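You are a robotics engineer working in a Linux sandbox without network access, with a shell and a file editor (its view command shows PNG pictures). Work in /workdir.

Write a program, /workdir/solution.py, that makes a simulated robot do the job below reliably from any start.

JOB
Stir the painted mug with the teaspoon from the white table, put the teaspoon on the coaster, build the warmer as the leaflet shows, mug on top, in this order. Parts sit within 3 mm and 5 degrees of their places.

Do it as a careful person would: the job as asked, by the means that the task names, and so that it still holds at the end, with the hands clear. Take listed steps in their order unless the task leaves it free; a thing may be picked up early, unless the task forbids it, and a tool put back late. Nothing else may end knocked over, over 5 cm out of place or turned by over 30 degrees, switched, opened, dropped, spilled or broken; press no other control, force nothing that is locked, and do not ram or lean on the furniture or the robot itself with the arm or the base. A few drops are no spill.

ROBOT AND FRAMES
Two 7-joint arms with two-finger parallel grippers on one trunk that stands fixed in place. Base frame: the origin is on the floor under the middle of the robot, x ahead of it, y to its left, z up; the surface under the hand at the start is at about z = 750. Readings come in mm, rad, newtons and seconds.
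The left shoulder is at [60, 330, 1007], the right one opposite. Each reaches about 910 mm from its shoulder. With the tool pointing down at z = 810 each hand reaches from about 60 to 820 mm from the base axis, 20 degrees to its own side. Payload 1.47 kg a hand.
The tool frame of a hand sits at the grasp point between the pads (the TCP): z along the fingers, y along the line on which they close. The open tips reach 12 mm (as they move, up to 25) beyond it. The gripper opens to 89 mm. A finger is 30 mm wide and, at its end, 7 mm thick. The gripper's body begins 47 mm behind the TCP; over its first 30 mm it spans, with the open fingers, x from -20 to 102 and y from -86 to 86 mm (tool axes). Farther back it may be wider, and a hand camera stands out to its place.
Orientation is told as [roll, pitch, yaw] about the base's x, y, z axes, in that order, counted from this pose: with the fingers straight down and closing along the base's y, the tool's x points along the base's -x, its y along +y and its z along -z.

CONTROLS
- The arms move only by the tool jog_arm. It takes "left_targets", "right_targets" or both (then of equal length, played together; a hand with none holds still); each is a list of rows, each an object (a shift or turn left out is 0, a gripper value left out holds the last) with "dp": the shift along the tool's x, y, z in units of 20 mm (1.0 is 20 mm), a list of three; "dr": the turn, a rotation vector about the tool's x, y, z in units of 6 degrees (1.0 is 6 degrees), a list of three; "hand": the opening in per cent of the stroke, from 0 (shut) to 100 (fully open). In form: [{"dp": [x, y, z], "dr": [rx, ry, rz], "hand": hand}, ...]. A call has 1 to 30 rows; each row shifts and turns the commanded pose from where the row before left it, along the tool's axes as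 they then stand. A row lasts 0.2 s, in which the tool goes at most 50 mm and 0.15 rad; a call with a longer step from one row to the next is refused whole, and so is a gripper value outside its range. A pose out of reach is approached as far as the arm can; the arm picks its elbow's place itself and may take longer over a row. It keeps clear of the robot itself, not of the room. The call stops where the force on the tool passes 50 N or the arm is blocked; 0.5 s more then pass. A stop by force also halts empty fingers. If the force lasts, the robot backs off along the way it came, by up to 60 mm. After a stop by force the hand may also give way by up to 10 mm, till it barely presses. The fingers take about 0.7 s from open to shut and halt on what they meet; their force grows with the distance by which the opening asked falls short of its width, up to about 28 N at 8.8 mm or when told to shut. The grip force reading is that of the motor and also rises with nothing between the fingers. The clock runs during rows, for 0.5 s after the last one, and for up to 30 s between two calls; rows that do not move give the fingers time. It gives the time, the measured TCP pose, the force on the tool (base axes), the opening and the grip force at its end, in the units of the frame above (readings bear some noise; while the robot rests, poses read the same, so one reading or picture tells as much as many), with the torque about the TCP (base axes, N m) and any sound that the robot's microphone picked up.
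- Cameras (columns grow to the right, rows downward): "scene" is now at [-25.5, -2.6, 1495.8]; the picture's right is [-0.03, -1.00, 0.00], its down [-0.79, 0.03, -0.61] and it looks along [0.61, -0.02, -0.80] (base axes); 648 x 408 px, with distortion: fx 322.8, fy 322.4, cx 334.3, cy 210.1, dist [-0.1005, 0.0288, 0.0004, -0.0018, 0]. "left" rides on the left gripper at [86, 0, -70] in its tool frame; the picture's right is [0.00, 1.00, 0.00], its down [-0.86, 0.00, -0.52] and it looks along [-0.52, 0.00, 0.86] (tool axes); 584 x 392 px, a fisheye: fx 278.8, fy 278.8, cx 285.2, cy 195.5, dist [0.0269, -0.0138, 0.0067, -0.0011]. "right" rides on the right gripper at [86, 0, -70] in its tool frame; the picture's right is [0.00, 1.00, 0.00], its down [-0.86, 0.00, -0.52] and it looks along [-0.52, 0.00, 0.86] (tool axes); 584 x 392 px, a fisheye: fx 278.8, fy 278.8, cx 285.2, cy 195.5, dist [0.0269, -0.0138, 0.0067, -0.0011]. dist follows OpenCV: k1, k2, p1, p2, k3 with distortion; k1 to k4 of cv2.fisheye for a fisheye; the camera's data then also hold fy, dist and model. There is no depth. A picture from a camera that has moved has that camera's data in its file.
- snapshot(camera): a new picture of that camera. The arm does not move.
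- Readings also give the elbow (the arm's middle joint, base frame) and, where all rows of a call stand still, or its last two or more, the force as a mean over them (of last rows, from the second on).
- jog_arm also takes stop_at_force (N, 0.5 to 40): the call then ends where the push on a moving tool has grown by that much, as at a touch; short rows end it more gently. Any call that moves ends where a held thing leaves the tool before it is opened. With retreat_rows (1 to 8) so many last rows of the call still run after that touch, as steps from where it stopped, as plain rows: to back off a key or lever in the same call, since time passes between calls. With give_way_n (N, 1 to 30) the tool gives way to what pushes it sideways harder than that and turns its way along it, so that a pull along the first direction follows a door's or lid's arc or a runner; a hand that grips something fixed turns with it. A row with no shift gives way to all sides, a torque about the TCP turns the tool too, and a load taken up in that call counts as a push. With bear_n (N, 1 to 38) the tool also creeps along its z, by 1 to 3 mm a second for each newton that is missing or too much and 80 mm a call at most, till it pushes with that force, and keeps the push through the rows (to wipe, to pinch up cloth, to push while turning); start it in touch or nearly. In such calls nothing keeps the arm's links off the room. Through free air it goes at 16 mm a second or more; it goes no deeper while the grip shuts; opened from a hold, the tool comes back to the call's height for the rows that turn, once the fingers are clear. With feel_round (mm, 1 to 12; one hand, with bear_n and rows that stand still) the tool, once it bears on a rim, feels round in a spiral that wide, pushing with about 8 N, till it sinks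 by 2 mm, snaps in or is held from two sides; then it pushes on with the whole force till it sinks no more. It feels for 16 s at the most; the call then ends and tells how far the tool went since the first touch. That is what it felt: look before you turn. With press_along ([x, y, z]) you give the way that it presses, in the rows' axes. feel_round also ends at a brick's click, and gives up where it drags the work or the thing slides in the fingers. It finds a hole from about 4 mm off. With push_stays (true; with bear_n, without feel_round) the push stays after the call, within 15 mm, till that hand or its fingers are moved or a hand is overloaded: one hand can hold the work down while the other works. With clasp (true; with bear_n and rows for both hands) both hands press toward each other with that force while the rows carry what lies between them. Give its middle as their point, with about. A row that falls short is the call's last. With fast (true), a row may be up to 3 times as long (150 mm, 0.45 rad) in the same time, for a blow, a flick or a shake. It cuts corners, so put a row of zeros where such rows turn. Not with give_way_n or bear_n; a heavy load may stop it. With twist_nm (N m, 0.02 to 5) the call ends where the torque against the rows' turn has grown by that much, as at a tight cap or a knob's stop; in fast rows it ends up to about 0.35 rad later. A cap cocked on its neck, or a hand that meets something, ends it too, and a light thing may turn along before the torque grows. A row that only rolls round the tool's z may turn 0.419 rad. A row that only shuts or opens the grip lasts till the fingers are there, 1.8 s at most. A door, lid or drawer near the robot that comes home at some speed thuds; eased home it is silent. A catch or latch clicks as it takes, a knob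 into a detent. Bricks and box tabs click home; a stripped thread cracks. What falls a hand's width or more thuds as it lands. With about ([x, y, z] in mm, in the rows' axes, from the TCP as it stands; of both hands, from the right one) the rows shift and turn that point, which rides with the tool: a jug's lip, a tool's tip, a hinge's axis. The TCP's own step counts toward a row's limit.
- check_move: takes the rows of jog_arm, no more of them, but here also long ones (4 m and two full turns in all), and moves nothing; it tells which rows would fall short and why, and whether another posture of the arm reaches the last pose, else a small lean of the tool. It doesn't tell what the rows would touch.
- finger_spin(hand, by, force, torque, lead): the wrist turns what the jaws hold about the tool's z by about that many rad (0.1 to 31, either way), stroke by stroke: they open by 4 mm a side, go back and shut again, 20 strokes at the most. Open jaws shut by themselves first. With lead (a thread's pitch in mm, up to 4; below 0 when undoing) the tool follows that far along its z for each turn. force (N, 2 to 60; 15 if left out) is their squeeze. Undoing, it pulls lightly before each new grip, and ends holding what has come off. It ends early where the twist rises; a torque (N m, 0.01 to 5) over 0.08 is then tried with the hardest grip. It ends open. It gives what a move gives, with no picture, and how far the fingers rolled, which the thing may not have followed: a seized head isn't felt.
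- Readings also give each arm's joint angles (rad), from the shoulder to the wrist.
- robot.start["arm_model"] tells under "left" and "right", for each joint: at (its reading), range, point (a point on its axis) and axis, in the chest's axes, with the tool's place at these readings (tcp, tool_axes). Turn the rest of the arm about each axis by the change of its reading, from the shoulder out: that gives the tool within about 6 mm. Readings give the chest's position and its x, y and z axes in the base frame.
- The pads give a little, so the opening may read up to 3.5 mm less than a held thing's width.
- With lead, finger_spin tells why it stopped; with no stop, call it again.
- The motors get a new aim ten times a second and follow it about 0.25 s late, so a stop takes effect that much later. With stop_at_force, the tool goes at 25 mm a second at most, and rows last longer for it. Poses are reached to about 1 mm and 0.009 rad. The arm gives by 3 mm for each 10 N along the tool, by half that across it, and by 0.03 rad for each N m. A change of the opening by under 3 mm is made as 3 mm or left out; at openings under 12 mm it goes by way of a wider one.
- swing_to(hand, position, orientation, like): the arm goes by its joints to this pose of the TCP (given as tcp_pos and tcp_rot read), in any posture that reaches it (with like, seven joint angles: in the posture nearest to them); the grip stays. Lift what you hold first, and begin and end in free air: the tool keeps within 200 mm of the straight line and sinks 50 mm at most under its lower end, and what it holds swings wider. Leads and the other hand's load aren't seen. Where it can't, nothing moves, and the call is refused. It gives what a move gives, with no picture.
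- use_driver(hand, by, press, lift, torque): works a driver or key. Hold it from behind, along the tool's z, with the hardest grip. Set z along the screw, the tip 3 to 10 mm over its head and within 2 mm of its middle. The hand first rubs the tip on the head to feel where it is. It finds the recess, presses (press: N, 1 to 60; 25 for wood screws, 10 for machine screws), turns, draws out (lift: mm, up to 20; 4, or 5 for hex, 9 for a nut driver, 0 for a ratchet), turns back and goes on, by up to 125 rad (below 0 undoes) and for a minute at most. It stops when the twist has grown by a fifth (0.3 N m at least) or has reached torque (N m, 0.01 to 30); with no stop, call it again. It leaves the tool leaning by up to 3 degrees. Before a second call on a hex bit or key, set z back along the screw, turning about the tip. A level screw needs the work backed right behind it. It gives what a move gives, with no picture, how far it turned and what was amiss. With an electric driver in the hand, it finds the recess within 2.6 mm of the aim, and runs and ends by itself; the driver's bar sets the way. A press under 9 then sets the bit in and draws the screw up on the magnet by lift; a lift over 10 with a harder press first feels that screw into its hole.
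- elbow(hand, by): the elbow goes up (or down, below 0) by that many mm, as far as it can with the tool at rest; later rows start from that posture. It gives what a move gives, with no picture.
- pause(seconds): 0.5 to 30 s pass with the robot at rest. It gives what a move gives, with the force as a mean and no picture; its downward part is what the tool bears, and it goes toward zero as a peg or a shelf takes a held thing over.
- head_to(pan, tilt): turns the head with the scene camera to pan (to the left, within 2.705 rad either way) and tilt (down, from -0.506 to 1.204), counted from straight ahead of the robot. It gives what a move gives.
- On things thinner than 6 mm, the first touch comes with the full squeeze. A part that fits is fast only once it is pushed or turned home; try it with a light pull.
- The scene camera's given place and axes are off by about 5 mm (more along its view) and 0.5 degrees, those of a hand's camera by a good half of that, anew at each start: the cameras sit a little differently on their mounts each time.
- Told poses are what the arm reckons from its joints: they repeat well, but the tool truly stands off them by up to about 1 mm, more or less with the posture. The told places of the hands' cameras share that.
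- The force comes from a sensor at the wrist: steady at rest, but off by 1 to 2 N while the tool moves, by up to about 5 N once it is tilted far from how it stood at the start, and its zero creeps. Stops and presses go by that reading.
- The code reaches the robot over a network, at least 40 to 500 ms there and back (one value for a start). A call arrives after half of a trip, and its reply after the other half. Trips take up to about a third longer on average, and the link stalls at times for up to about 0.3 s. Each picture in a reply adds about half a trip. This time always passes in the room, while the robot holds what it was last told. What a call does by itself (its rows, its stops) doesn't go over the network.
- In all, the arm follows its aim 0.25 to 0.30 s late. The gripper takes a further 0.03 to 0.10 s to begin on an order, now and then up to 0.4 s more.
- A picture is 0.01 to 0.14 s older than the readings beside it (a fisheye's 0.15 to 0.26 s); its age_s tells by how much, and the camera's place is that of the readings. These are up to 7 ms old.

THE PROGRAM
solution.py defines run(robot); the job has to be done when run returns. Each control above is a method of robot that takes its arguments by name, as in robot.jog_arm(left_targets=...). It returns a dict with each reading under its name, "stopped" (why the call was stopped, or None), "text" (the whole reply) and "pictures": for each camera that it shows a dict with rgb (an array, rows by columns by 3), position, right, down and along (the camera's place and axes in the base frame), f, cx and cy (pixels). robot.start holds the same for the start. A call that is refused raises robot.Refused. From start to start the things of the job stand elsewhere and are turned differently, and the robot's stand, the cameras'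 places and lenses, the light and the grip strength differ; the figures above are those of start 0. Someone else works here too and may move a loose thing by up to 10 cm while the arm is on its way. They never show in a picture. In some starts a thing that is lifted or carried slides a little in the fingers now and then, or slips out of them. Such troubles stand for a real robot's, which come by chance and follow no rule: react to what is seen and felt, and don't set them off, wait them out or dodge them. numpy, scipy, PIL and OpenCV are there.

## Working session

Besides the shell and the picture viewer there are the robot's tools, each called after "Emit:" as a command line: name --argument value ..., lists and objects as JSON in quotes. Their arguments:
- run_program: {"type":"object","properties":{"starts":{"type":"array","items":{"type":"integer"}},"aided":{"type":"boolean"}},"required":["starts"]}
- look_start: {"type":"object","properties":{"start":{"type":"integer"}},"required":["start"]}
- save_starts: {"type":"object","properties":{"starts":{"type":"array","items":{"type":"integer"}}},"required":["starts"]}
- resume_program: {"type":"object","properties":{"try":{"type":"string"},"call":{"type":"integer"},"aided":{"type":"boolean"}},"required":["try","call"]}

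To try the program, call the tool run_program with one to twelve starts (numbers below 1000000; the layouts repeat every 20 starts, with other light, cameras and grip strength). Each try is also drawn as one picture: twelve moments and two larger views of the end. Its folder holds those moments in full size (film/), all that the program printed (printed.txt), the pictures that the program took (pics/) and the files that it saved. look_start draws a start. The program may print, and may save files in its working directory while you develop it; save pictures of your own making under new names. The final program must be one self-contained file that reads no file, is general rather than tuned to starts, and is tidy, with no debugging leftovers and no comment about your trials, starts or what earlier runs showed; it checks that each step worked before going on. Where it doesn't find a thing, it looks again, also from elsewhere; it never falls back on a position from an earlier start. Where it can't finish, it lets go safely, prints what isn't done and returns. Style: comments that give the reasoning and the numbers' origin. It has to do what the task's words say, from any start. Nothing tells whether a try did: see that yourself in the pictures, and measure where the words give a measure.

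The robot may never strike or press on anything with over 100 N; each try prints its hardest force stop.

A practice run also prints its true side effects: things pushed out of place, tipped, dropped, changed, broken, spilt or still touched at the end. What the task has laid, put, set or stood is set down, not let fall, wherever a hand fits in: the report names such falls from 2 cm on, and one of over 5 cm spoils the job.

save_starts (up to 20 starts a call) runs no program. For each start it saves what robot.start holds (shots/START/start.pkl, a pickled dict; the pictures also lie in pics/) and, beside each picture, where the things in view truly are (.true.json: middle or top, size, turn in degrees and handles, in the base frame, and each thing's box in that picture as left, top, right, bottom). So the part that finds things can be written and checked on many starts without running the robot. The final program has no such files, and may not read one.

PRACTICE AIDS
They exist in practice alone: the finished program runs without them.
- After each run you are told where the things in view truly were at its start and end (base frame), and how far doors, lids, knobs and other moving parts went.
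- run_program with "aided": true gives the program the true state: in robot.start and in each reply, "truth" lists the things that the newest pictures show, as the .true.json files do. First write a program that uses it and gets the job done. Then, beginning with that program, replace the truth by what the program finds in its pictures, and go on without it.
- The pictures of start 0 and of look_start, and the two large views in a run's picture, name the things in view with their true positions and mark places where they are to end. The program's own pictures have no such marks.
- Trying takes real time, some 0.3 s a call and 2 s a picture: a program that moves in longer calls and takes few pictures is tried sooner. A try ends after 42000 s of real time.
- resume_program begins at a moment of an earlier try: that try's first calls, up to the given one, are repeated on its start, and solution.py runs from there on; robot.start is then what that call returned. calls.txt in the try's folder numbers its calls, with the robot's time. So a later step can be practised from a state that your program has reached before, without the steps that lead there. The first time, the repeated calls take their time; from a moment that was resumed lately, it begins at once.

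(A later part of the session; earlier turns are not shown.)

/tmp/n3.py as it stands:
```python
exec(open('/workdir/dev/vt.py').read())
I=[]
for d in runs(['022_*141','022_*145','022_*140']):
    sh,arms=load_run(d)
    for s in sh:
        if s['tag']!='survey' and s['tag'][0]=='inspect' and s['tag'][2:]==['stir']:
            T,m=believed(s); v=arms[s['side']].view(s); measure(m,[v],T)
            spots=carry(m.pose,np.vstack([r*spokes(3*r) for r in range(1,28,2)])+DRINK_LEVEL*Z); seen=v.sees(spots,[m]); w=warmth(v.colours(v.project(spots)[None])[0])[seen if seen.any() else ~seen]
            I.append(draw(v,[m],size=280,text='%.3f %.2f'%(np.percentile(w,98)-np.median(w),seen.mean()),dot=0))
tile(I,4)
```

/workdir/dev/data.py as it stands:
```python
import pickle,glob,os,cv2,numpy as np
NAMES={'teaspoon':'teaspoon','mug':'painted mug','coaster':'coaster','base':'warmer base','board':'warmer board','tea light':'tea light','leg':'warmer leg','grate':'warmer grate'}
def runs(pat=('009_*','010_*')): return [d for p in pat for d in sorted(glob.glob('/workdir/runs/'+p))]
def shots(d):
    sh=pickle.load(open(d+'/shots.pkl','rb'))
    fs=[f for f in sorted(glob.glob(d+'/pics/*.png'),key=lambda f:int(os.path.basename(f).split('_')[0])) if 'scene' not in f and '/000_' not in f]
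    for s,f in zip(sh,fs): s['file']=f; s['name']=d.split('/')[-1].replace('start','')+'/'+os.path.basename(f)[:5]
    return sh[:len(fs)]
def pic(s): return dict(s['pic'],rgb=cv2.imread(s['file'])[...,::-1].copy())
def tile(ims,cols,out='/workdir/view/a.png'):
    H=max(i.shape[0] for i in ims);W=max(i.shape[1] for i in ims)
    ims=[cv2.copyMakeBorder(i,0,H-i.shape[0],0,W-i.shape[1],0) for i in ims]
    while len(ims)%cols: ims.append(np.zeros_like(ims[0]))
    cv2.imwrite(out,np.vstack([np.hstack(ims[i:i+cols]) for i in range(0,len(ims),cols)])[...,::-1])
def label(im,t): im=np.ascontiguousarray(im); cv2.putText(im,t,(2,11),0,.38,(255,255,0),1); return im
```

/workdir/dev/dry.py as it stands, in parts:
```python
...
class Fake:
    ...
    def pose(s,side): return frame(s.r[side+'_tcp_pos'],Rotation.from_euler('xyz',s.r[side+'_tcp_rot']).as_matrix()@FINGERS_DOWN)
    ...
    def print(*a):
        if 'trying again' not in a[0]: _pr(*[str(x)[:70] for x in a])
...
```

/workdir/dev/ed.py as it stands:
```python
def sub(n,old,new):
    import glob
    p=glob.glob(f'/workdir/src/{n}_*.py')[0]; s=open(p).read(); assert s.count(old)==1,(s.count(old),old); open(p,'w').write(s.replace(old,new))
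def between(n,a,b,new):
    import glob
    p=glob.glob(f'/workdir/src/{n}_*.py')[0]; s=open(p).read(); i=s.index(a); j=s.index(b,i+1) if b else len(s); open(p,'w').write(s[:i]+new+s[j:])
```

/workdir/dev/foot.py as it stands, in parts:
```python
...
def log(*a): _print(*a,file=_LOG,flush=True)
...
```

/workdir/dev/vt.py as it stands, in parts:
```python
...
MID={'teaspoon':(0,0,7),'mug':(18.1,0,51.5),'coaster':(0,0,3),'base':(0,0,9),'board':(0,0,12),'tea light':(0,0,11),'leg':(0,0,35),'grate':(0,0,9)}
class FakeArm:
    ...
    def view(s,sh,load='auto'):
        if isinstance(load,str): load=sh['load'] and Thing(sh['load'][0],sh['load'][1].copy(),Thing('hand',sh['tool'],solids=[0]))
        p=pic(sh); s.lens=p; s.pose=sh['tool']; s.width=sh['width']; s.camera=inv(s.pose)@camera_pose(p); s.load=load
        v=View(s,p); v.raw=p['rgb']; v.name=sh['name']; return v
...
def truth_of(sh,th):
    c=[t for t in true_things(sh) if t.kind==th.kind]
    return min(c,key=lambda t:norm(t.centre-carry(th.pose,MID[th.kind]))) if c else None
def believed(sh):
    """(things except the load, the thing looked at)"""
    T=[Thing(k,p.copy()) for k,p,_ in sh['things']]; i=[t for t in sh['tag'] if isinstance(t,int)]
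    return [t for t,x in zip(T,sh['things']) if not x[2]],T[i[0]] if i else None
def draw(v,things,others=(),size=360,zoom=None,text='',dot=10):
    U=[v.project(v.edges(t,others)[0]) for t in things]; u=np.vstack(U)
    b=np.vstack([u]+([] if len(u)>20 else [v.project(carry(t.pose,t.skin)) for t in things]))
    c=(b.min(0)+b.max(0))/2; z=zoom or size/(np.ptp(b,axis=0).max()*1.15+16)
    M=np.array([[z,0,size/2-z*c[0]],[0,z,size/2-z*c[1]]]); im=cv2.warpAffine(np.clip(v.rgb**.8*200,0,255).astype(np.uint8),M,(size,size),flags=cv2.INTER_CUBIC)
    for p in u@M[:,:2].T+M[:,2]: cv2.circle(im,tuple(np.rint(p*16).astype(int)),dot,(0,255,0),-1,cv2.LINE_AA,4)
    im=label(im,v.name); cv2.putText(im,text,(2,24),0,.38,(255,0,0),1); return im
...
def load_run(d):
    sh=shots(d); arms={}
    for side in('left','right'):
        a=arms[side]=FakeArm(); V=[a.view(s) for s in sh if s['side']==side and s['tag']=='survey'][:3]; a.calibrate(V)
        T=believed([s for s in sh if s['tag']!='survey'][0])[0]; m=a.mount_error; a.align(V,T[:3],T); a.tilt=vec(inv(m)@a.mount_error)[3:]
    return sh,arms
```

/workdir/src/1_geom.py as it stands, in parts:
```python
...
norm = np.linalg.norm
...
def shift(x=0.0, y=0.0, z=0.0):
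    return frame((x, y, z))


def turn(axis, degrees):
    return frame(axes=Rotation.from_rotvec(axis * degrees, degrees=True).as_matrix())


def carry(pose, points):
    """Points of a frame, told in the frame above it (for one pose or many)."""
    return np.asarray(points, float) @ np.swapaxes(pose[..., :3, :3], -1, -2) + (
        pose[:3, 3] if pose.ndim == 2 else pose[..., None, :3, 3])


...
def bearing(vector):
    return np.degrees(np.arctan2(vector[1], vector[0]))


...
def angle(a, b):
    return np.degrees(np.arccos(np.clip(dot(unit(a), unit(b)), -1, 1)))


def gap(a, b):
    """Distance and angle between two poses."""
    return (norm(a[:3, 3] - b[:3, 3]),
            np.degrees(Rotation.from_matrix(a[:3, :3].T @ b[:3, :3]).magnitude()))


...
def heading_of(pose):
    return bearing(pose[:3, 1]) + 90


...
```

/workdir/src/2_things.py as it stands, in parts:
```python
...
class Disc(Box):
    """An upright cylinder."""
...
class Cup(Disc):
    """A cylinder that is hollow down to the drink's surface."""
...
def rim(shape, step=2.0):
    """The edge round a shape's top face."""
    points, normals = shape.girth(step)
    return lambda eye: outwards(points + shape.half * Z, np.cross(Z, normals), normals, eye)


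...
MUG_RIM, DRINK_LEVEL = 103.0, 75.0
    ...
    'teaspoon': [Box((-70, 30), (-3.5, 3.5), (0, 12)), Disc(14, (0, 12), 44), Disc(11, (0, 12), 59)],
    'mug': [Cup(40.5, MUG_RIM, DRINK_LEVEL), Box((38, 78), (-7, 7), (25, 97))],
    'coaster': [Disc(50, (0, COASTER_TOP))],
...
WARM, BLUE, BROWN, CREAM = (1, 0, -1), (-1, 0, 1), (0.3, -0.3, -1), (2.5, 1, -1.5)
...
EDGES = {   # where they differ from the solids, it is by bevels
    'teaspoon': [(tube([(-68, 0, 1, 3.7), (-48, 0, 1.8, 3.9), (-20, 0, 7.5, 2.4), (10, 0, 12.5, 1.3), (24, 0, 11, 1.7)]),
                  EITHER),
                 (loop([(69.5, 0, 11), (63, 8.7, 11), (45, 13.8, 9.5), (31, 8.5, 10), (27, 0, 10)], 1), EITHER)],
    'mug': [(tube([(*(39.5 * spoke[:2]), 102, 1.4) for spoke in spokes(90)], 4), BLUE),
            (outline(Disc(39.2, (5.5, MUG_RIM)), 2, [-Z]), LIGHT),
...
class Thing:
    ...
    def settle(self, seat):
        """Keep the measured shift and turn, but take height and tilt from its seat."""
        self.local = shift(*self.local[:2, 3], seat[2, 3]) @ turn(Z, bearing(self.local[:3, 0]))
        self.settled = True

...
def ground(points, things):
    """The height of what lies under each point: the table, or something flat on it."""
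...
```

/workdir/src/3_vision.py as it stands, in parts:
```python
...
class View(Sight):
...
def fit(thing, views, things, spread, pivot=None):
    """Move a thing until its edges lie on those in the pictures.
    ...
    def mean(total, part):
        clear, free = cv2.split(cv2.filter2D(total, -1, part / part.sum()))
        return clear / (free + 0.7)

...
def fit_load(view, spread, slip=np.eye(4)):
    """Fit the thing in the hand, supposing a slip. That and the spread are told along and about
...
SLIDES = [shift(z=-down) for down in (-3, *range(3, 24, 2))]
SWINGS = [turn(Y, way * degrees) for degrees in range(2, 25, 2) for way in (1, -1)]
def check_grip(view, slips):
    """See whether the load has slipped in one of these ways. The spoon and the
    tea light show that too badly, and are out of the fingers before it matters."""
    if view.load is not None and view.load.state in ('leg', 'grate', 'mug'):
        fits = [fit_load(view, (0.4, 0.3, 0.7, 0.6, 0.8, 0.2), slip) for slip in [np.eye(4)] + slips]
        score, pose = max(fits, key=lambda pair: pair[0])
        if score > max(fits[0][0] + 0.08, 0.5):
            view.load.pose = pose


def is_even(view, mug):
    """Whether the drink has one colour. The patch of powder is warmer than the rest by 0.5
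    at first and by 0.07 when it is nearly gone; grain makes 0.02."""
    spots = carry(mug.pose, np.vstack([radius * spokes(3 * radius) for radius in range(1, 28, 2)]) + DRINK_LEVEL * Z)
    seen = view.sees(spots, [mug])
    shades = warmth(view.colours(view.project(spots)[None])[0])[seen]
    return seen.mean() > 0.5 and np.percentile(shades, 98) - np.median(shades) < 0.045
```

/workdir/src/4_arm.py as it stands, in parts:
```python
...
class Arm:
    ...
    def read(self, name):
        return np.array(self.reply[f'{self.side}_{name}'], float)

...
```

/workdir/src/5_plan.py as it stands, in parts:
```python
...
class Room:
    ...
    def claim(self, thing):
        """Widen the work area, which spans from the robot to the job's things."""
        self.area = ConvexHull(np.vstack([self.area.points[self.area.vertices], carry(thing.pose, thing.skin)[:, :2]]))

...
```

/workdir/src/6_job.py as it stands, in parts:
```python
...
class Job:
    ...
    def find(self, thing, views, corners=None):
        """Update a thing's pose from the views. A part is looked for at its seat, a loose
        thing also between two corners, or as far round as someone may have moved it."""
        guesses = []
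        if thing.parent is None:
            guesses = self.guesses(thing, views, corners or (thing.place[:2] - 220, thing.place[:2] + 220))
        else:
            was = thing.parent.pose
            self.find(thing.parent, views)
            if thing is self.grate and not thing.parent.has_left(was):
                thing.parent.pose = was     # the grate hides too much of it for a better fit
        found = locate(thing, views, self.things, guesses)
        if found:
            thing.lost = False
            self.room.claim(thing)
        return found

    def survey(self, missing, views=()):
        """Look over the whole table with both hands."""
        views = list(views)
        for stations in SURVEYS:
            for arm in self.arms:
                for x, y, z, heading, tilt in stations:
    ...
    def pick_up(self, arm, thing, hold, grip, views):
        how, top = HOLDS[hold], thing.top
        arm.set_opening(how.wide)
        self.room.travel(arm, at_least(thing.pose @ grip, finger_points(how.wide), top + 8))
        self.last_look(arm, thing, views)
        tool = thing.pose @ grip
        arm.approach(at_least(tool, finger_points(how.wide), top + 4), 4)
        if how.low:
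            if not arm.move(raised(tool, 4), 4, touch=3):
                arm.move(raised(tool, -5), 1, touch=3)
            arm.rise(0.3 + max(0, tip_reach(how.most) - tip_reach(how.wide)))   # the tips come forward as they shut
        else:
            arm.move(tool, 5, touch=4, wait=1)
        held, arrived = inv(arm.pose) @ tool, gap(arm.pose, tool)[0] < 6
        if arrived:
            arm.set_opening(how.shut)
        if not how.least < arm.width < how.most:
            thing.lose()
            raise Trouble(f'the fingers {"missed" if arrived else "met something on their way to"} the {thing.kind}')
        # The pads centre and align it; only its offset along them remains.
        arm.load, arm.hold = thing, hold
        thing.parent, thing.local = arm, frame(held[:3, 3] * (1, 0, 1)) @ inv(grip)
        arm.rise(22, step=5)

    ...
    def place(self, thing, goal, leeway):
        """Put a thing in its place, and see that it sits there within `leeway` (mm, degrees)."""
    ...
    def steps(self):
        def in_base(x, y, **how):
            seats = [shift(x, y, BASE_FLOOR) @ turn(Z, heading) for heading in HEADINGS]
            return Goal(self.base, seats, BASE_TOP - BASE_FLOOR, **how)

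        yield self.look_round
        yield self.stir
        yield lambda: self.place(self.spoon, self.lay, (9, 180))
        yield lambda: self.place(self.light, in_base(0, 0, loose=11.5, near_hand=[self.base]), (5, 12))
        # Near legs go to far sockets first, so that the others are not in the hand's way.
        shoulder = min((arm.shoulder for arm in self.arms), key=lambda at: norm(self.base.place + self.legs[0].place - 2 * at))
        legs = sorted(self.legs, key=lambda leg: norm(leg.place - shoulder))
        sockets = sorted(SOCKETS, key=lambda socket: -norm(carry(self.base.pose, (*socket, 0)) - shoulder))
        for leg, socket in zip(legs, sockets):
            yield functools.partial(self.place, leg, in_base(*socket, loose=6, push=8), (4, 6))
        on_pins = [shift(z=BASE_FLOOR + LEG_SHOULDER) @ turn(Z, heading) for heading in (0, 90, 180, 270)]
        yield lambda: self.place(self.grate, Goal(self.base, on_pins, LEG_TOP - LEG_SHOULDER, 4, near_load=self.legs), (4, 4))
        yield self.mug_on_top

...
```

View /workdir/view/a.png

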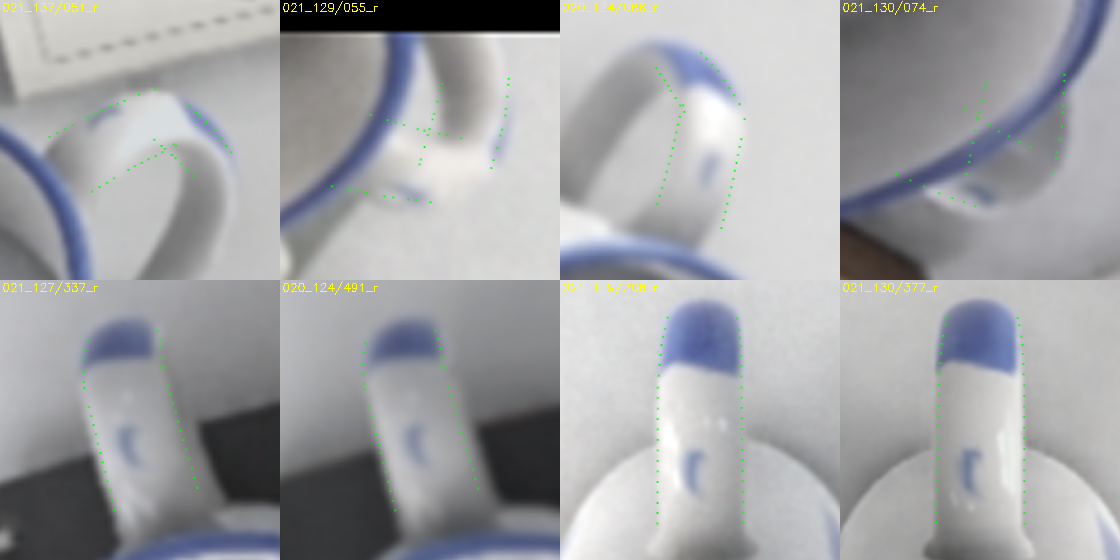

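```bash
cd /workdir && sed -i "s/\[0\])\[seen\]$/[0])[seen if seen.any() else ~seen]/; s/size=330/size=280/" /tmp/n3.py && python3 /tmp/n3.py
```

```text
(no output)
```

View /workdir/view/a.png

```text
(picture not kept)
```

```bash
cd /workdir && cat > /tmp/ed6.py <<'EOF'
exec(open('/workdir/dev/ed.py').read())
sub(2,"Cup(40.5, MUG_RIM, DRINK_LEVEL)","Cup(40.5, MUG_RIM, DRINK_LEVEL - 1)")
EOF
python3 /tmp/ed6.py; cat > /tmp/n4.py <<'EOF'
exec(open('/workdir/dev/vt.py').read())
D=[]
for d in runs(['021_*','022_*']):
    sh,arms=load_run(d); V=[]
    for s in sh:
        if s['tag']=='survey': V.append(arms[s['side']].view(s)); continue
        T,th=believed(s)
        if th is not None and th.kind=='tea light' and 'take' in s['tag']:
            V.append(arms[s['side']].view(s)); t=truth_of(s,th)
            if 'last_look' in s['tag']: break
    D.append((d[-3:],V,T,th,t))
print([(n,t.tilt,int(t.centre[2])) for n,V,T,th,t in D])
for r,h in((18.8,21),(19.0,21),(19.2,21),(18.8,22),(19,22)):
    R=[]
    for n,V,T,th,t in D:
        if t.tilt>0: continue
        th.usual_edges=[(rim(Disc(r,(0,h)),1.2),CREAM)]; row=[]
        for vs in(V[:6],V[-2:-1],V[-1:],V[-2:]):
            th.pose=t.pose; sc=fit(th,vs,T,(3,3,3,0,0,0)); row+=[*carry(turn(Z,-heading_of(vs[-1].tool)),th.place-t.place)[[0,2]],sc]
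        R.append(row)
    print(r,h,np.mean(R,0),'\n       ',np.std(R,0))
I=[]
for n,V,T,th,t in D[12:][::3]:
    for v in V[-2:]: th.usual_edges=EDGES['tea light']; th.pose=t.pose; fit(th,[v],T,(3,3,1,t.tilt,t.tilt,0)); I.append(draw(v,[th],size=280,dot=6,zoom=280/(v.lens['f']*60/norm(v.pose[:3,3]-th.place))))
tile(I,4)
EOF
python3 /tmp/n4.py
```

```text
[('127', 21, 767), ('128', 0, 769), ('129', 0, 769), ('130', 0, 769), ('131', 23, 767), ('132', 0, 769), ('133', 0, 769), ('134', 0, 769), ('135', 0, 769), ('136', 0, 769), ('137', 24, 767), ('138', 21, 767), ('139', 21, 767), ('140', 0, 769), ('141', 26, 768), ('142', 0, 769), ('143', 0, 769), ('144', 0, 769), ('145', 22, 767), ('146', 0, 769), ('147', 21, 767), ('148', 0, 769), ('149', 0, 769), ('150', 0, 769)]
18.8 21 [ 0.49 -0.72  0.98 -0.25 -0.43  0.99 -0.7  -1.16  0.85 -0.29 -0.6   0.89] 
        [0.46 0.87 0.01 0.6  1.33 0.01 0.93 2.21 0.08 0.75 1.51 0.06]
19.0 21 [ 0.49 -0.72  0.98 -0.25 -0.43  0.99 -0.7  -1.16  0.85 -0.29 -0.6   0.89] 
        [0.46 0.87 0.01 0.6  1.33 0.01 0.93 2.21 0.08 0.75 1.51 0.06]
19.2 21 [ 0.49 -0.72  0.98 -0.25 -0.43  0.99 -0.7  -1.16  0.85 -0.29 -0.6   0.89] 
        [0.46 0.87 0.01 0.6  1.33 0.01 0.93 2.21 0.08 0.75 1.51 0.06]
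18.8 22 [ 0.49 -0.72  0.98 -0.25 -0.43  0.99 -0.7  -1.16  0.85 -0.29 -0.6   0.89] 
        [0.46 0.87 0.01 0.6  1.33 0.01 0.93 2.21 0.08 0.75 1.51 0.06]
19 22 [ 0.49 -0.72  0.98 -0.25 -0.43  0.99 -0.7  -1.16  0.85 -0.29 -0.6   0.89] 
        [0.46 0.87 0.01 0.6  1.33 0.01 0.93 2.21 0.08 0.75 1.51 0.06]
```

View /workdir/view/a.png

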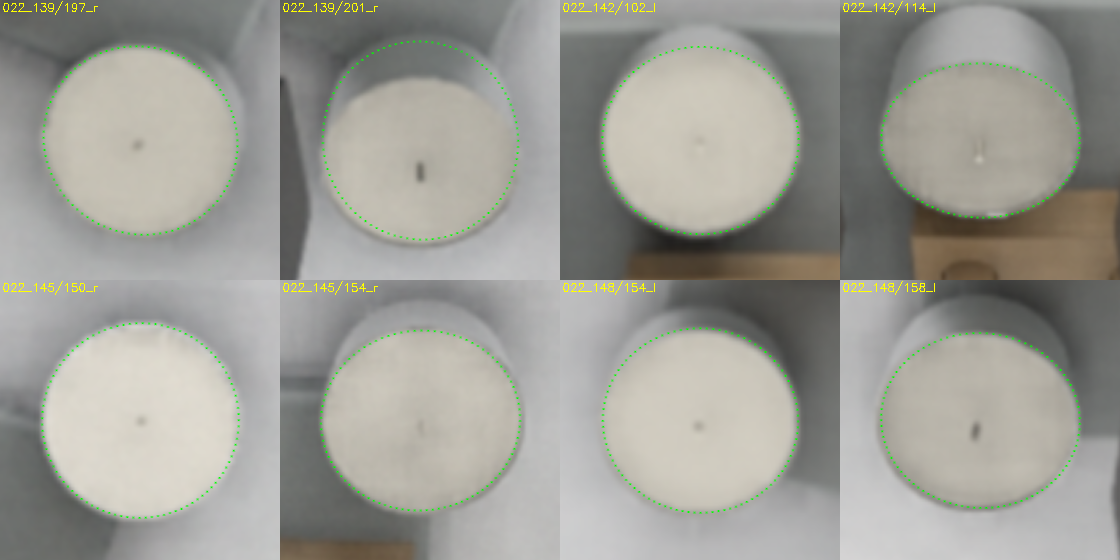

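```bash
cd /workdir && cat > /tmp/ed7.py <<'EOF'
exec(open('/workdir/dev/ed.py').read())
sub(6,"""            thing.lost = False
            self.room.claim(thing)
""","""            thing.lost = False
            self.room.claim(thing)
        if found and thing is self.light and thing.parent is None:
            # Its tilt is measured to some 4 degrees only; unless it hangs over an edge, it stands flat.
            flat = shift(*thing.place[:2], ground(thing.place, [self.board, self.base, self.coaster]))
            thing.settled = angle(thing.pose[:3, 2], Z) < 9 and gap(flat, thing.pose)[0] < 4
            if thing.settled:
                thing.settle(flat)
""")
sub(6,"""        arm.load, arm.hold = thing, hold
""","""        arm.load, arm.hold, thing.settled = thing, hold, False
""")
EOF
python3 /tmp/ed7.py; cat > dev/G <<'EOF'
#!/bin/bash
# G RUN START from to grep : compact section of a log
/workdir/dev/L $1 $2 | sed 's/ j \[[^]]*\]//; s/ \. \([0-9]*\) [0-9]* [0-9.]* / \1 /; s/first [0-9.]* best //; s/ share / /; s/moved/mv/' | sed -n "/$3/,\$p" | sed "/$4/q" | grep -E "$5" | cut -c1-115
EOF
chmod +x dev/G; dev/G 022 139 'PLAN grate' 'PLAN mug' 'touch|DOWN|aim|grip|SLID|LOC|PRINT|PLAN' > /tmp/a.txt; head -22 /tmp/a.txt; echo ...; tail -14 /tmp/a.txt; for s in 147 150; do echo == $s; dev/G 022 $s 'PLAN grate' 'PLAN mug' 'touch|DOWN|aim|grip|SLID|LOC [gb][ra]|MISS|PRINT|PLAN' | head -24; done
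```

```text
PLAN grate base left 0 12
LOC board 0.82 0.83 [629.7 305.6 748.6] mv 1.7 0.1 err [-0.3 0.6 -1.4] tilt 0/0 dyaw -0.1
LOC grate 0.91 1.00 [675.5 305.3 766.8] mv 1.0 0.3 err [0.5 0.2 0.8] tilt 0/0 dyaw -0.1
LOC grate 0.90 0.91 [675.1 305.1 766.7] mv 0.4 0.6 err [0. 0.2 0.7] tilt 1/0 dyaw -0.2
grip grate 0.86 0.89 [0. -0. 0.] 0.0 ERR [0.6 0.4 5.9] tilt 12/10 dyaw -0.2
LOC base 0.97 0.36 [570.9 -37.9 750.] mv 0.9 0.2 err [0.9 0.1 0.] tilt 0/0 dyaw -0.5
LOC base 0.98 0.16 [570.6 -37.6 750.1] mv 0.4 0.2 err [0.6 0.4 0.1] tilt 0/0 dyaw -0.6
grip grate 0.82 0.88 [-0. -0. 0.] 0.0 ERR [0.2 0.9 6.6] tilt 0/3 dyaw 0.6
aim 0.76 [1.7 -1.5 -4.2] 4.5
 353 l 10 [516.6 -45. 853.6] h -83 t 10 F [-0.3 0.4 0.1] w 3.2 @8 touch
 354 l 6 [516.3 -45.3 853.5] h -83 t 10 F [-0.3 0.6 -0.2] w 3.2 @6 touch
DOWN grate [-0.4 -0.6 4.5]
LOC base 0.98 0.22 [570.4 -37.4 750.1] mv 0.6 0.1 err [0.4 0.6 0.1] tilt 0/0 dyaw -0.6
grip grate 0.28 0.26 [0. -0. -0.] 0.0 ERR [-0.4 0.5 10.3] tilt 5/1 dyaw 0.6
aim 0.27 [2. -0.2 0.7] 0.7
 360 l 9 [517.8 -44.6 854.7] h -82 t 12 F [-0.1 0.5 0.2] w 2.8 @4 touch
DOWN grate [0.8 0.3 9.6]
LOC base 0.97 0.16 [570.8 -37.1 750.1] mv 0.5 0.2 err [0.8 0.9 0.1] tilt 0/0 dyaw -0.8
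grip grate 0.79 0.79 [-0. -0. 0.] 0.0 ERR [0.2 0.9 7.6] tilt 0/2 dyaw 0.6
aim 0.73 [1.4 -1.4 -4.3] 4.4
 365 l 10 [516.2 -42.9 853.6] h -83 t 10 F [-0.2 0.4 0.2] w 3.2 @7 touch
DOWN grate [-0.1 -0.2 6.4]
...
aim 0.72 [1.2 -1.9 -5.3] 5.3
 415 l 10 [515.8 -47.4 853.5] h -83 t 12 F [-0.3 0.8 0.1] w 3.2 @6 touch
DOWN grate [0.1 -1. 7.3]
PRINT the grate does not go down into its place; trying again
SLID grate 0.40 0.91 [-1.6 0.6 -10.2] 2.4 err [0.2 -0.6 -0.5] tilt 13/13 dyaw -0.5
LOC base 0.96 0.36 [571.2 -37.9 750.] mv 1.1 0.2 err [1.2 0.1 -0.] tilt 0/0 dyaw -0.5
LOC base 0.98 0.15 [571. -37.4 750.1] mv 0.5 0.3 err [1. 0.6 0.1] tilt 0/0 dyaw -0.7
grip grate 0.89 0.89 [-0. 0. 0.] 0.0 err [-0.1 -0.3 0.1] tilt 0/1 dyaw 0.2
aim 0.90 [-0.4 0.1 -0.2] 0.3
 425 l 10 [517.4 -44.9 853.8] h -82 t 12 F [-0.4 0.5 0.1] w 3.2 @10 touch
DOWN grate [0.2 -0.1 0.8]
LOC base 0.99 0.18 [570.5 -37.2 750.] mv 0.8 0.0 err [0.5 0.8 0.] tilt 0/0 dyaw -0.6
LOC grate 0.83 0.88 [571.4 -37.6 815.4] mv 0.6 0.5 err [0.4 0.3 -0.6] tilt 0/0 dyaw -0.3
PLAN mug grate right 126 0
== 147
PLAN grate base right 0 36
LOC grate 0.94 0.99 [676.2 155. 765.8] mv 0.5 0.7 err [1.4 -0. -0.2] tilt 1/0 dyaw -0.0
LOC grate 0.92 0.71 [676.4 155.3 765.4] mv 0.5 0.7 err [1.4 0.4 -0.6] tilt 0/0 dyaw -0.2
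grip grate 0.90 0.88 [-0. -0. 0.] 0.0 err [1.3 -2. -1.] tilt 36/35 dyaw 0.2
LOC base 0.98 0.37 [652. -209.4 749.5] mv 1.0 0.2 err [1. 0.6 -0.5] tilt 0/0 dyaw -0.3
grip grate 0.89 0.89 [-0. -0. 0.] 0.0 err [0.9 -1.6 0.2] tilt 0/1 dyaw 0.1
aim 0.89 [-0.1 -0.1 -0.6] 0.8
 280 r 10 [600.6 -226.6 850.9] h -66 t 37 F [-0.1 0. 2.4] w 3.2 @10 touch
DOWN grate [-0.1 0.4 2.2]
MISS base 0.00 0.00 [652. -209.4 749.5] mv 0.0 0.0 err [1. 0.6 -0.5] tilt 0/0 dyaw -0.3
LOC grate 0.86 0.93 [652.1 -208.8 818.5] mv 3.0 4.1 err [0.8 -1.2 -1.5] tilt 4/5 dyaw 0.4
PRINT the grate does not sit right; trying again
PLAN grate base right -67 4
MISS base 0.00 0.07 [652. -209.4 749.5] mv 0.0 0.0 err [1. 0.6 -0.5] tilt 0/0 dyaw -0.3
LOC grate 0.93 0.92 [652.1 -208.1 819.] mv 0.9 0.9 err [0.7 -0.4 -1.] tilt 5/5 dyaw 0.3
LOC grate 0.92 0.88 [651.9 -208.6 819.2] mv 0.6 0.6 err [0.5 -0.9 -0.8] tilt 5/5 dyaw -0.1
grip grate 0.90 0.87 [-0. -0. 0.] 0.0 err [0.1 0.3 -2.4] tilt 0/1 dyaw -0.5
LOC base 0.94 0.29 [651.8 -209.2 749.5] mv 0.3 0.0 err [0.8 0.8 -0.5] tilt 0/0 dyaw -0.3
LOC base 0.92 0.18 [651.3 -208. 749.9] mv 1.4 0.6 err [0.3 2. -0.1] tilt 0/0 dyaw -0.9
grip grate 0.88 0.89 [-0. 0. 0.] 0.0 err [0.1 0.3 -2.1] tilt 0/1 dyaw -0.5
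aim 0.87 [0.8 0.4 0.3] 0.4
DOWN grate [0. -0.1 -0.7]
LOC base 0.90 0.28 [653.4 -212.2 750.] mv 4.2 0.5 err [2.4 -2.2 0.] tilt 0/0 dyaw -0.3
LOC grate 0.82 0.88 [652.7 -209.1 815.3] mv 1.4 0.6 err [0.8 -0.2 -1.7] tilt 1/0 dyaw 0.4
== 150
PLAN grate base right 0 24
LOC grate 0.90 1.00 [674.6 105.8 766.7] mv 0.7 0.4 err [-0.3 0.7 0.7] tilt 0/0 dyaw -0.1
LOC grate 0.90 0.85 [674.6 106.3 766.7] mv 0.5 0.4 err [-0.3 1.3 0.7] tilt 0/0 dyaw -0.1
grip grate 0.89 0.88 [0. 0. 0.] 0.0 err [0.1 1.3 -0.5] tilt 24/24 dyaw -0.2
LOC base 0.96 0.29 [660.5 -264.8 749.8] mv 1.6 0.1 err [1.5 0.2 -0.2] tilt 0/0 dyaw -0.6
grip grate 0.88 0.88 [0. 0. 0.] 0.0 err [0.1 0.5 -0.3] tilt 0/1 dyaw 0.7
aim 0.86 [0.6 -0.1 -0.1] 0.7
 337 r 10 [608.1 -255.5 850.6] h 261 t 25 F [0.1 0.4 0.6] w 2.9 @10 touch
DOWN grate [0.2 -0.2 0.9]
LOC base 0.98 0.18 [660.4 -264.5 750.] mv 0.4 0.0 err [1.4 0.5 0.] tilt 0/0 dyaw -0.6
LOC grate 0.85 0.91 [660.3 -265.2 816.5] mv 0.9 0.7 err [0.4 0.8 -0.5] tilt 0/0 dyaw -0.2
PLAN mug grate right -16 0
```

```bash
cd /workdir && cat > /tmp/ed8.py <<'EOF'
exec(open('/workdir/dev/ed.py').read())
sub(3,"""        score, pose = max(fits, key=lambda pair: pair[0])
        if score > max(fits[0][0] + 0.08, 0.5):
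""","""        (unslipped, nearest), (score, pose) = fits[0], max(fits, key=lambda pair: pair[0])
        if score > 0.5 and (score > unslipped + 0.08 or gap(nearest, view.load.pose)[0] > 2.5):
""")
EOF
python3 /tmp/ed8.py; cat > /tmp/n5.py <<'EOF'
exec(open('/workdir/dev/vt.py').read())
n=0
for d in runs([sys.argv[1]]):
    sh,arms=load_run(d)
    for i,s in enumerate(sh):
        if s['tag']=='survey' or not s['load'] or s['load'][0] not in('leg','grate','mug'): continue
        v=arms[s['side']].view(s); t=truth_of(s,v.load); was=v.load.pose; n+=1
        if t is None: continue
        E=lambda:'%.1f %.0f'%(norm(carry(v.load.pose,MID[v.load.kind])-t.centre),angle(v.load.pose[:3,2],Z)-t.tilt)
        a=E(); check_grip(v,SWINGS+SLIDES); b=E()
        if a!=b and float(b.split()[0])+abs(float(b.split()[1]))>float(a.split()[0])+abs(float(a.split()[1]))-1 or (float(b.split()[0])>4 and 'last_look' in s['tag']): print(d[-3:],i,v.load.kind,s['tag'][0],a,'->',b)
print(n)
EOF
(python3 /tmp/n5.py '021_*' > /tmp/a1.txt &  python3 /tmp/n5.py '022_*' > /tmp/a2.txt; wait); cat /tmp/a1.txt /tmp/a2.txt
python3 - <<'EOF'
import glob,re,collections
R=collections.defaultdict(list)
for f in sorted(glob.glob('/workdir/runs/02[012]_*/log.txt')):
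    k=None
    for l in open(f):
        if l.startswith('PUT '): k=l[4:].rsplit(' ',1)[0]
        elif k and l.startswith('LOC '+k): R[k].append(tuple(map(float,re.search(r'moved ([\d.]+) ([\d.]+)',l).groups()))); k=None
for k,v in R.items(): print(k,len(v),'mm',sorted(a for a,b in v)[-10:],'deg',sorted(b for a,b in v)[-8:])
EOF
```

```text
132 44 leg last_look 1.2 -0 -> 1.0 -0
132 56 leg last_look 12.2 -8 -> 11.0 0
132 57 leg last_look 9.8 -14 -> 9.8 -14
132 58 leg last_look 10.1 -15 -> 7.2 0
132 59 leg last_look 9.6 -15 -> 9.6 -15
132 60 leg last_look 9.6 -16 -> 9.6 -16
132 61 leg last_look 9.3 -16 -> 9.3 -16
132 62 leg last_look 9.9 -17 -> 9.9 -17
132 63 leg last_look 10.3 -17 -> 7.5 -1
132 64 leg last_look 10.1 -19 -> 10.1 -19
132 65 leg last_look 10.6 -19 -> 7.9 -3
132 66 leg last_look 10.1 -20 -> 6.3 -2
132 84 leg last_look 1.6 -2 -> 5.9 -2
132 85 leg last_look 1.5 0 -> 3.5 1
135 62 leg last_look 2.0 -1 -> 1.8 -1
137 28 leg inspect 0.6 0 -> 1.9 3
137 34 leg inspect 1.7 0 -> 1.3 1
137 35 leg last_look 1.6 0 -> 1.3 0
138 32 leg last_look 2.1 0 -> 1.5 1
184
139 40 leg last_look 2.3 0 -> 1.4 0
140 28 leg inspect 2.7 -0 -> 2.9 2
145 48 leg last_look 2.1 0 -> 1.3 1
146 43 leg last_look 0.5 -1 -> 2.9 -0
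175
teaspoon 39 mm [6.5, 7.1, 7.1, 10.5, 10.7, 10.9, 11.1, 12.8, 15.9, 19.0] deg [1.8, 1.8, 2.6, 3.1, 15.4, 18.1, 18.1, 19.6]
tea light 32 mm [1.5, 1.6, 1.7, 1.7, 1.7, 1.8, 1.8, 1.9, 2.0, 3.2] deg [0.9, 1.1, 1.1, 1.2, 1.5, 1.5, 1.8, 2.3]
leg 126 mm [0.9, 1.0, 1.0, 1.0, 1.0, 1.1, 1.2, 1.2, 17.8, 121.3] deg [0.1, 0.1, 0.1, 0.1, 0.1, 0.1, 28.7, 90.6]
grate 30 mm [1.3, 1.4, 1.4, 1.4, 1.6, 1.6, 1.6, 1.7, 3.0, 3.2] deg [0.6, 0.6, 0.7, 0.7, 0.7, 0.7, 1.2, 4.1]
mug 54 mm [5.4, 5.7, 5.7, 6.3, 6.4, 6.4, 7.3, 7.6, 9.6, 9.8] deg [1.1, 1.2, 1.3, 1.5, 2.0, 2.2, 2.6, 9.4]
```

```bash
cd /workdir && cat > /tmp/ed9.py <<'EOF'
exec(open('/workdir/dev/ed.py').read())
sub(3,"""        if score > 0.5 and (score > unslipped + 0.08 or gap(nearest, view.load.pose)[0] > 2.5):
""","""        if score > max(unslipped + 0.08, 0.5) or score > 0.8 and gap(nearest, view.load.pose)[0] > 2.5:
""")
sub(6,"near_load=self.legs), (4, 4))","near_load=self.legs), (3.5, 2.5))")
EOF
python3 /tmp/ed9.py; (python3 /tmp/n5.py '021_*132' > /tmp/a1.txt &  python3 /tmp/n5.py '022_*146' > /tmp/a2.txt; wait); tail -3 /tmp/a1.txt; cat /tmp/a2.txt; dev/G 022 139 'PLAN teaspoon coaster' 'PUT teasp' '^ [0-9]|PRINT' | grep -B4 PRINT; dev/G 022 150 'PLAN teaspoon coaster' 'PUT teasp' '^ [0-9]|PRINT' | grep -B4 missed
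cat > /tmp/n6.py <<'EOF'
exec(open('/workdir/dev/vt.py').read())
I=[]
for d in runs(['022_*139','022_*141','022_*150','022_*140']):
    sh,arms=load_run(d); n=0
    for s in sh:
        if s['load'] and s['load'][0]=='teaspoon' and 'put' in s['tag'] and n<2:
            n+=1; v=arms[s['side']].view(s); I.append(draw(v,[v.load],size=280,dot=8))
tile(I,4)
EOF
python3 /tmp/n6.py
```

```text
132 84 leg last_look 1.6 -2 -> 5.9 -2
132 85 leg last_look 1.5 0 -> 3.5 1
34
146 43 leg last_look 0.5 -1 -> 2.9 -0
13
 93 r 3 [578.1 -215.2 788.7] h -60 t 11 F [-0.6 -0.3 -0.2] w 28.0
 94 r 9 [579. -215.8 782.3] h -60 t 11 F [-0.3 -0.3 0.1] w 28.0 @8 touch
 95 r 1 [579. -215.7 782.4] h -60 t 11 F [-0.3 -0.3 -0.2] w 28.0
 96 r 1 [579.1 -214.4 784.9] h -60 t 11 F [-0.4 0.3 3.6] w 0.0
PRINT the fingers missed the teaspoon; trying again
--
 119 r 4 [577.2 -213.2 789.9] h -56 t 14 F [-0.6 -0.2 -0.3] w 28.0
 120 r 9 [577.5 -213.3 781.9] h -56 t 14 F [-0.7 -0.4 0.4] w 28.0 @9 touch
 121 r 1 [577.5 -213.1 781.9] h -56 t 14 F [-0.5 -0.3 -0.2] w 28.0
 122 r 1 [578.2 -212.7 783.3] h -56 t 14 F [-1.2 0.7 2.4] w 0.0
PRINT the fingers missed the teaspoon; trying again
 87 r 4 [601.1 -413. 789.5] h 270 t 15 F [-0.1 0.5 0.4] w 28.1
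 88 r 9 [601.3 -412.7 781.7] h 270 t 15 F [0. 0.5 0.7] w 28.1 @9 touch
 89 r 1 [601.3 -412.7 781.7] h 270 t 15 F [-0.1 0.4 0.6] w 28.1
 90 r 1 [602. -412.4 783.9] h 270 t 15 F [0.6 1.3 4.1] w 0.0
PRINT the fingers missed the teaspoon; trying again
```

View /workdir/view/a.png

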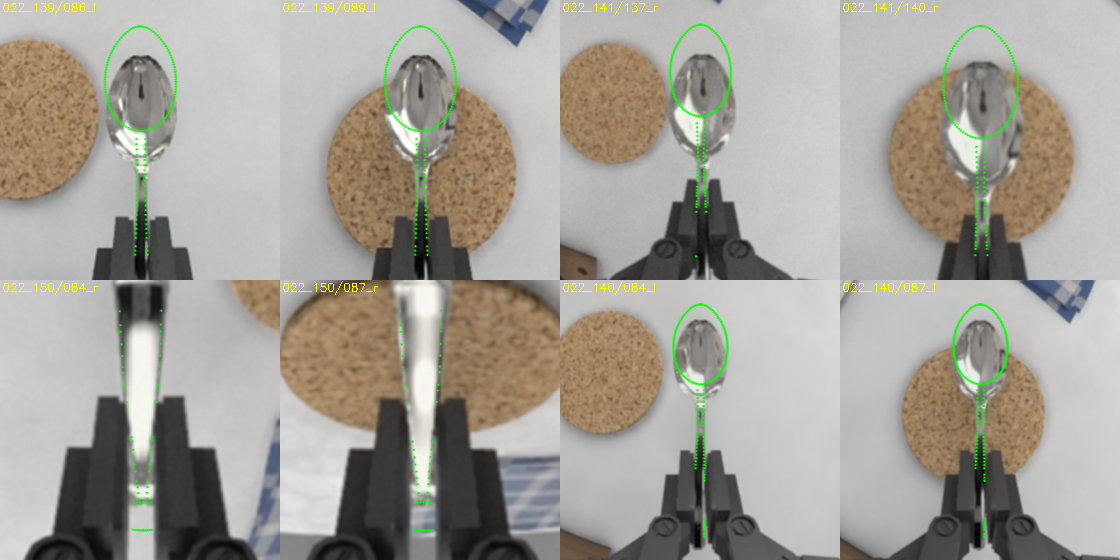

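```bash
cd /workdir && cat > /tmp/n7.py <<'EOF'
exec(open('/workdir/dev/vt.py').read())
R=[]
for d in runs(['016_*','021_*','022_*']):
    sh,arms=load_run(d); n=0
    for s in sh:
        if s['load'] and s['load'][0]=='teaspoon' and 'put' in s['tag'] and 'last_look' in s['tag'] and n<1:
            n+=1; v=arms[s['side']].view(s); t=truth_of(s,v.load); was=v.load.pose
            if t is None: continue
            side=int(round(np.cos(np.radians(heading_of(v.tool)-bearing(was[:3,0])))))
            E=lambda P:(was[:3,:3].T@(carry(P,MID['teaspoon'])-t.centre))[[0,2]].round(0)
            F=[fit_load(v,(2,.5,1.5,1,1.5,1),shift(x)) for x in range(-24,25,3)]; sc,P=max(F,key=lambda f:f[0])
            R.append([side,*E(was),*E(P),sc,F[8][0]])
            print(d[-3:],side,'w',s['width'],E(was),t.tilt,'->',E(P),round(angle(P[:3,2],Z)),'%.2f %.2f'%(F[8][0],sc))
EOF
python3 /tmp/n7.py | sort -k2,2 | column -c 200
```

```text
bash: column: command not found
```

```bash
cd /workdir && python3 /tmp/n7.py | sort -k2,2 | sed 's/\. / /g; s/\.\]/]/g; s/  */ /g'
```

```text
106 -1 w 7.9 [0 2] 2 -> [18 3] 1 0.69 0.81
107 -1 w 8.4 [-1 -0] 2 -> [ 3 -1] 1 0.76 0.81
127 -1 w 8.6 [-1 1] 0 -> [ 4 -0] 0 0.69 0.71
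128 -1 w 8.1 [-0 2] 2 -> [9 4] 1 0.76 0.79
133 -1 w 8.0 [-3 0] 1 -> [19 4] 3 0.67 0.81
136 -1 w 8.1 [ 0 -1] 13 -> [ 3 -1] 1 0.67 0.69
137 -1 w 8.0 [-1 1] 1 -> [5 0] 1 0.70 0.73
138 -1 w 8.1 [-2 -0] 1 -> [-6 1] 2 0.65 0.66
146 -1 w 8.0 [0 1] 1 -> [10 4] 2 0.78 0.86
147 -1 w 8.4 [-2 1] 1 -> [ 3 -0] 1 0.75 0.77
150 -1 w 7.3 [11 3] 5 -> [6 5] 2 0.86 0.86
100 1 w 7.2 [9 2] 4 -> [-2 3] 1 0.69 0.82
101 1 w 7.9 [ 1 -1] 4 -> [-0 -0] 1 0.67 0.75
102 1 w 8.1 [-2 2] 3 -> [-2 2] 1 0.83 0.84
103 1 w 8.0 [-1 1] 2 -> [-2 2] 1 0.70 0.70
104 1 w 7.7 [6 5] 7 -> [-2 2] 4 0.48 0.78
108 1 w 8.2 [-1 2] 3 -> [-3 2] 1 0.82 0.83
109 1 w 7.5 [5 4] 6 -> [-2 2] 1 0.69 0.79
112 1 w 7.9 [ 3 -1] 2 -> [-2 2] 3 0.67 0.77
114 1 w 7.9 [-2 3] 2 -> [-3 3] 1 0.77 0.77
129 1 w 8.0 [-2 0] 2 -> [-2 1] 1 0.79 0.79
130 1 w 8.1 [-0 -1] 18 -> [ 1 -3] 1 0.53 0.59
131 1 w 8.0 [0 5] 5 -> [-1 2] 2 0.73 0.77
132 1 w 8.1 [-0 4] 3 -> [-1 3] 0 0.76 0.76
134 1 w 7.9 [-1 3] 2 -> [-2 3] 1 0.80 0.80
135 1 w 8.1 [-1 8] 11 -> [-0 1] 6 0.70 0.71
139 1 w 7.2 [12 3] 3 -> [-1 3] 0 0.34 0.76
140 1 w 7.5 [7 4] 5 -> [-2 3] 0 0.69 0.79
141 1 w 7.6 [ 13 -22] 16 -> [ -4 -21] 1 0.23 0.65
142 1 w 8.0 [-2 2] 2 -> [-3 2] 0 0.77 0.78
143 1 w 8.0 [-1 1] 1 -> [-3 2] 1 0.65 0.73
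144 1 w 7.7 [3 3] 4 -> [-3 2] 1 0.68 0.75
145 1 w 8.0 [-0 -4] 6 -> [-2 -3] 1 0.75 0.76
148 1 w 2.4 [-4 6] 92 -> [-4 6] 0 0.39 0.39
149 1 w 8.0 [-1 3] 2 -> [-3 3] 1 0.80 0.80
```

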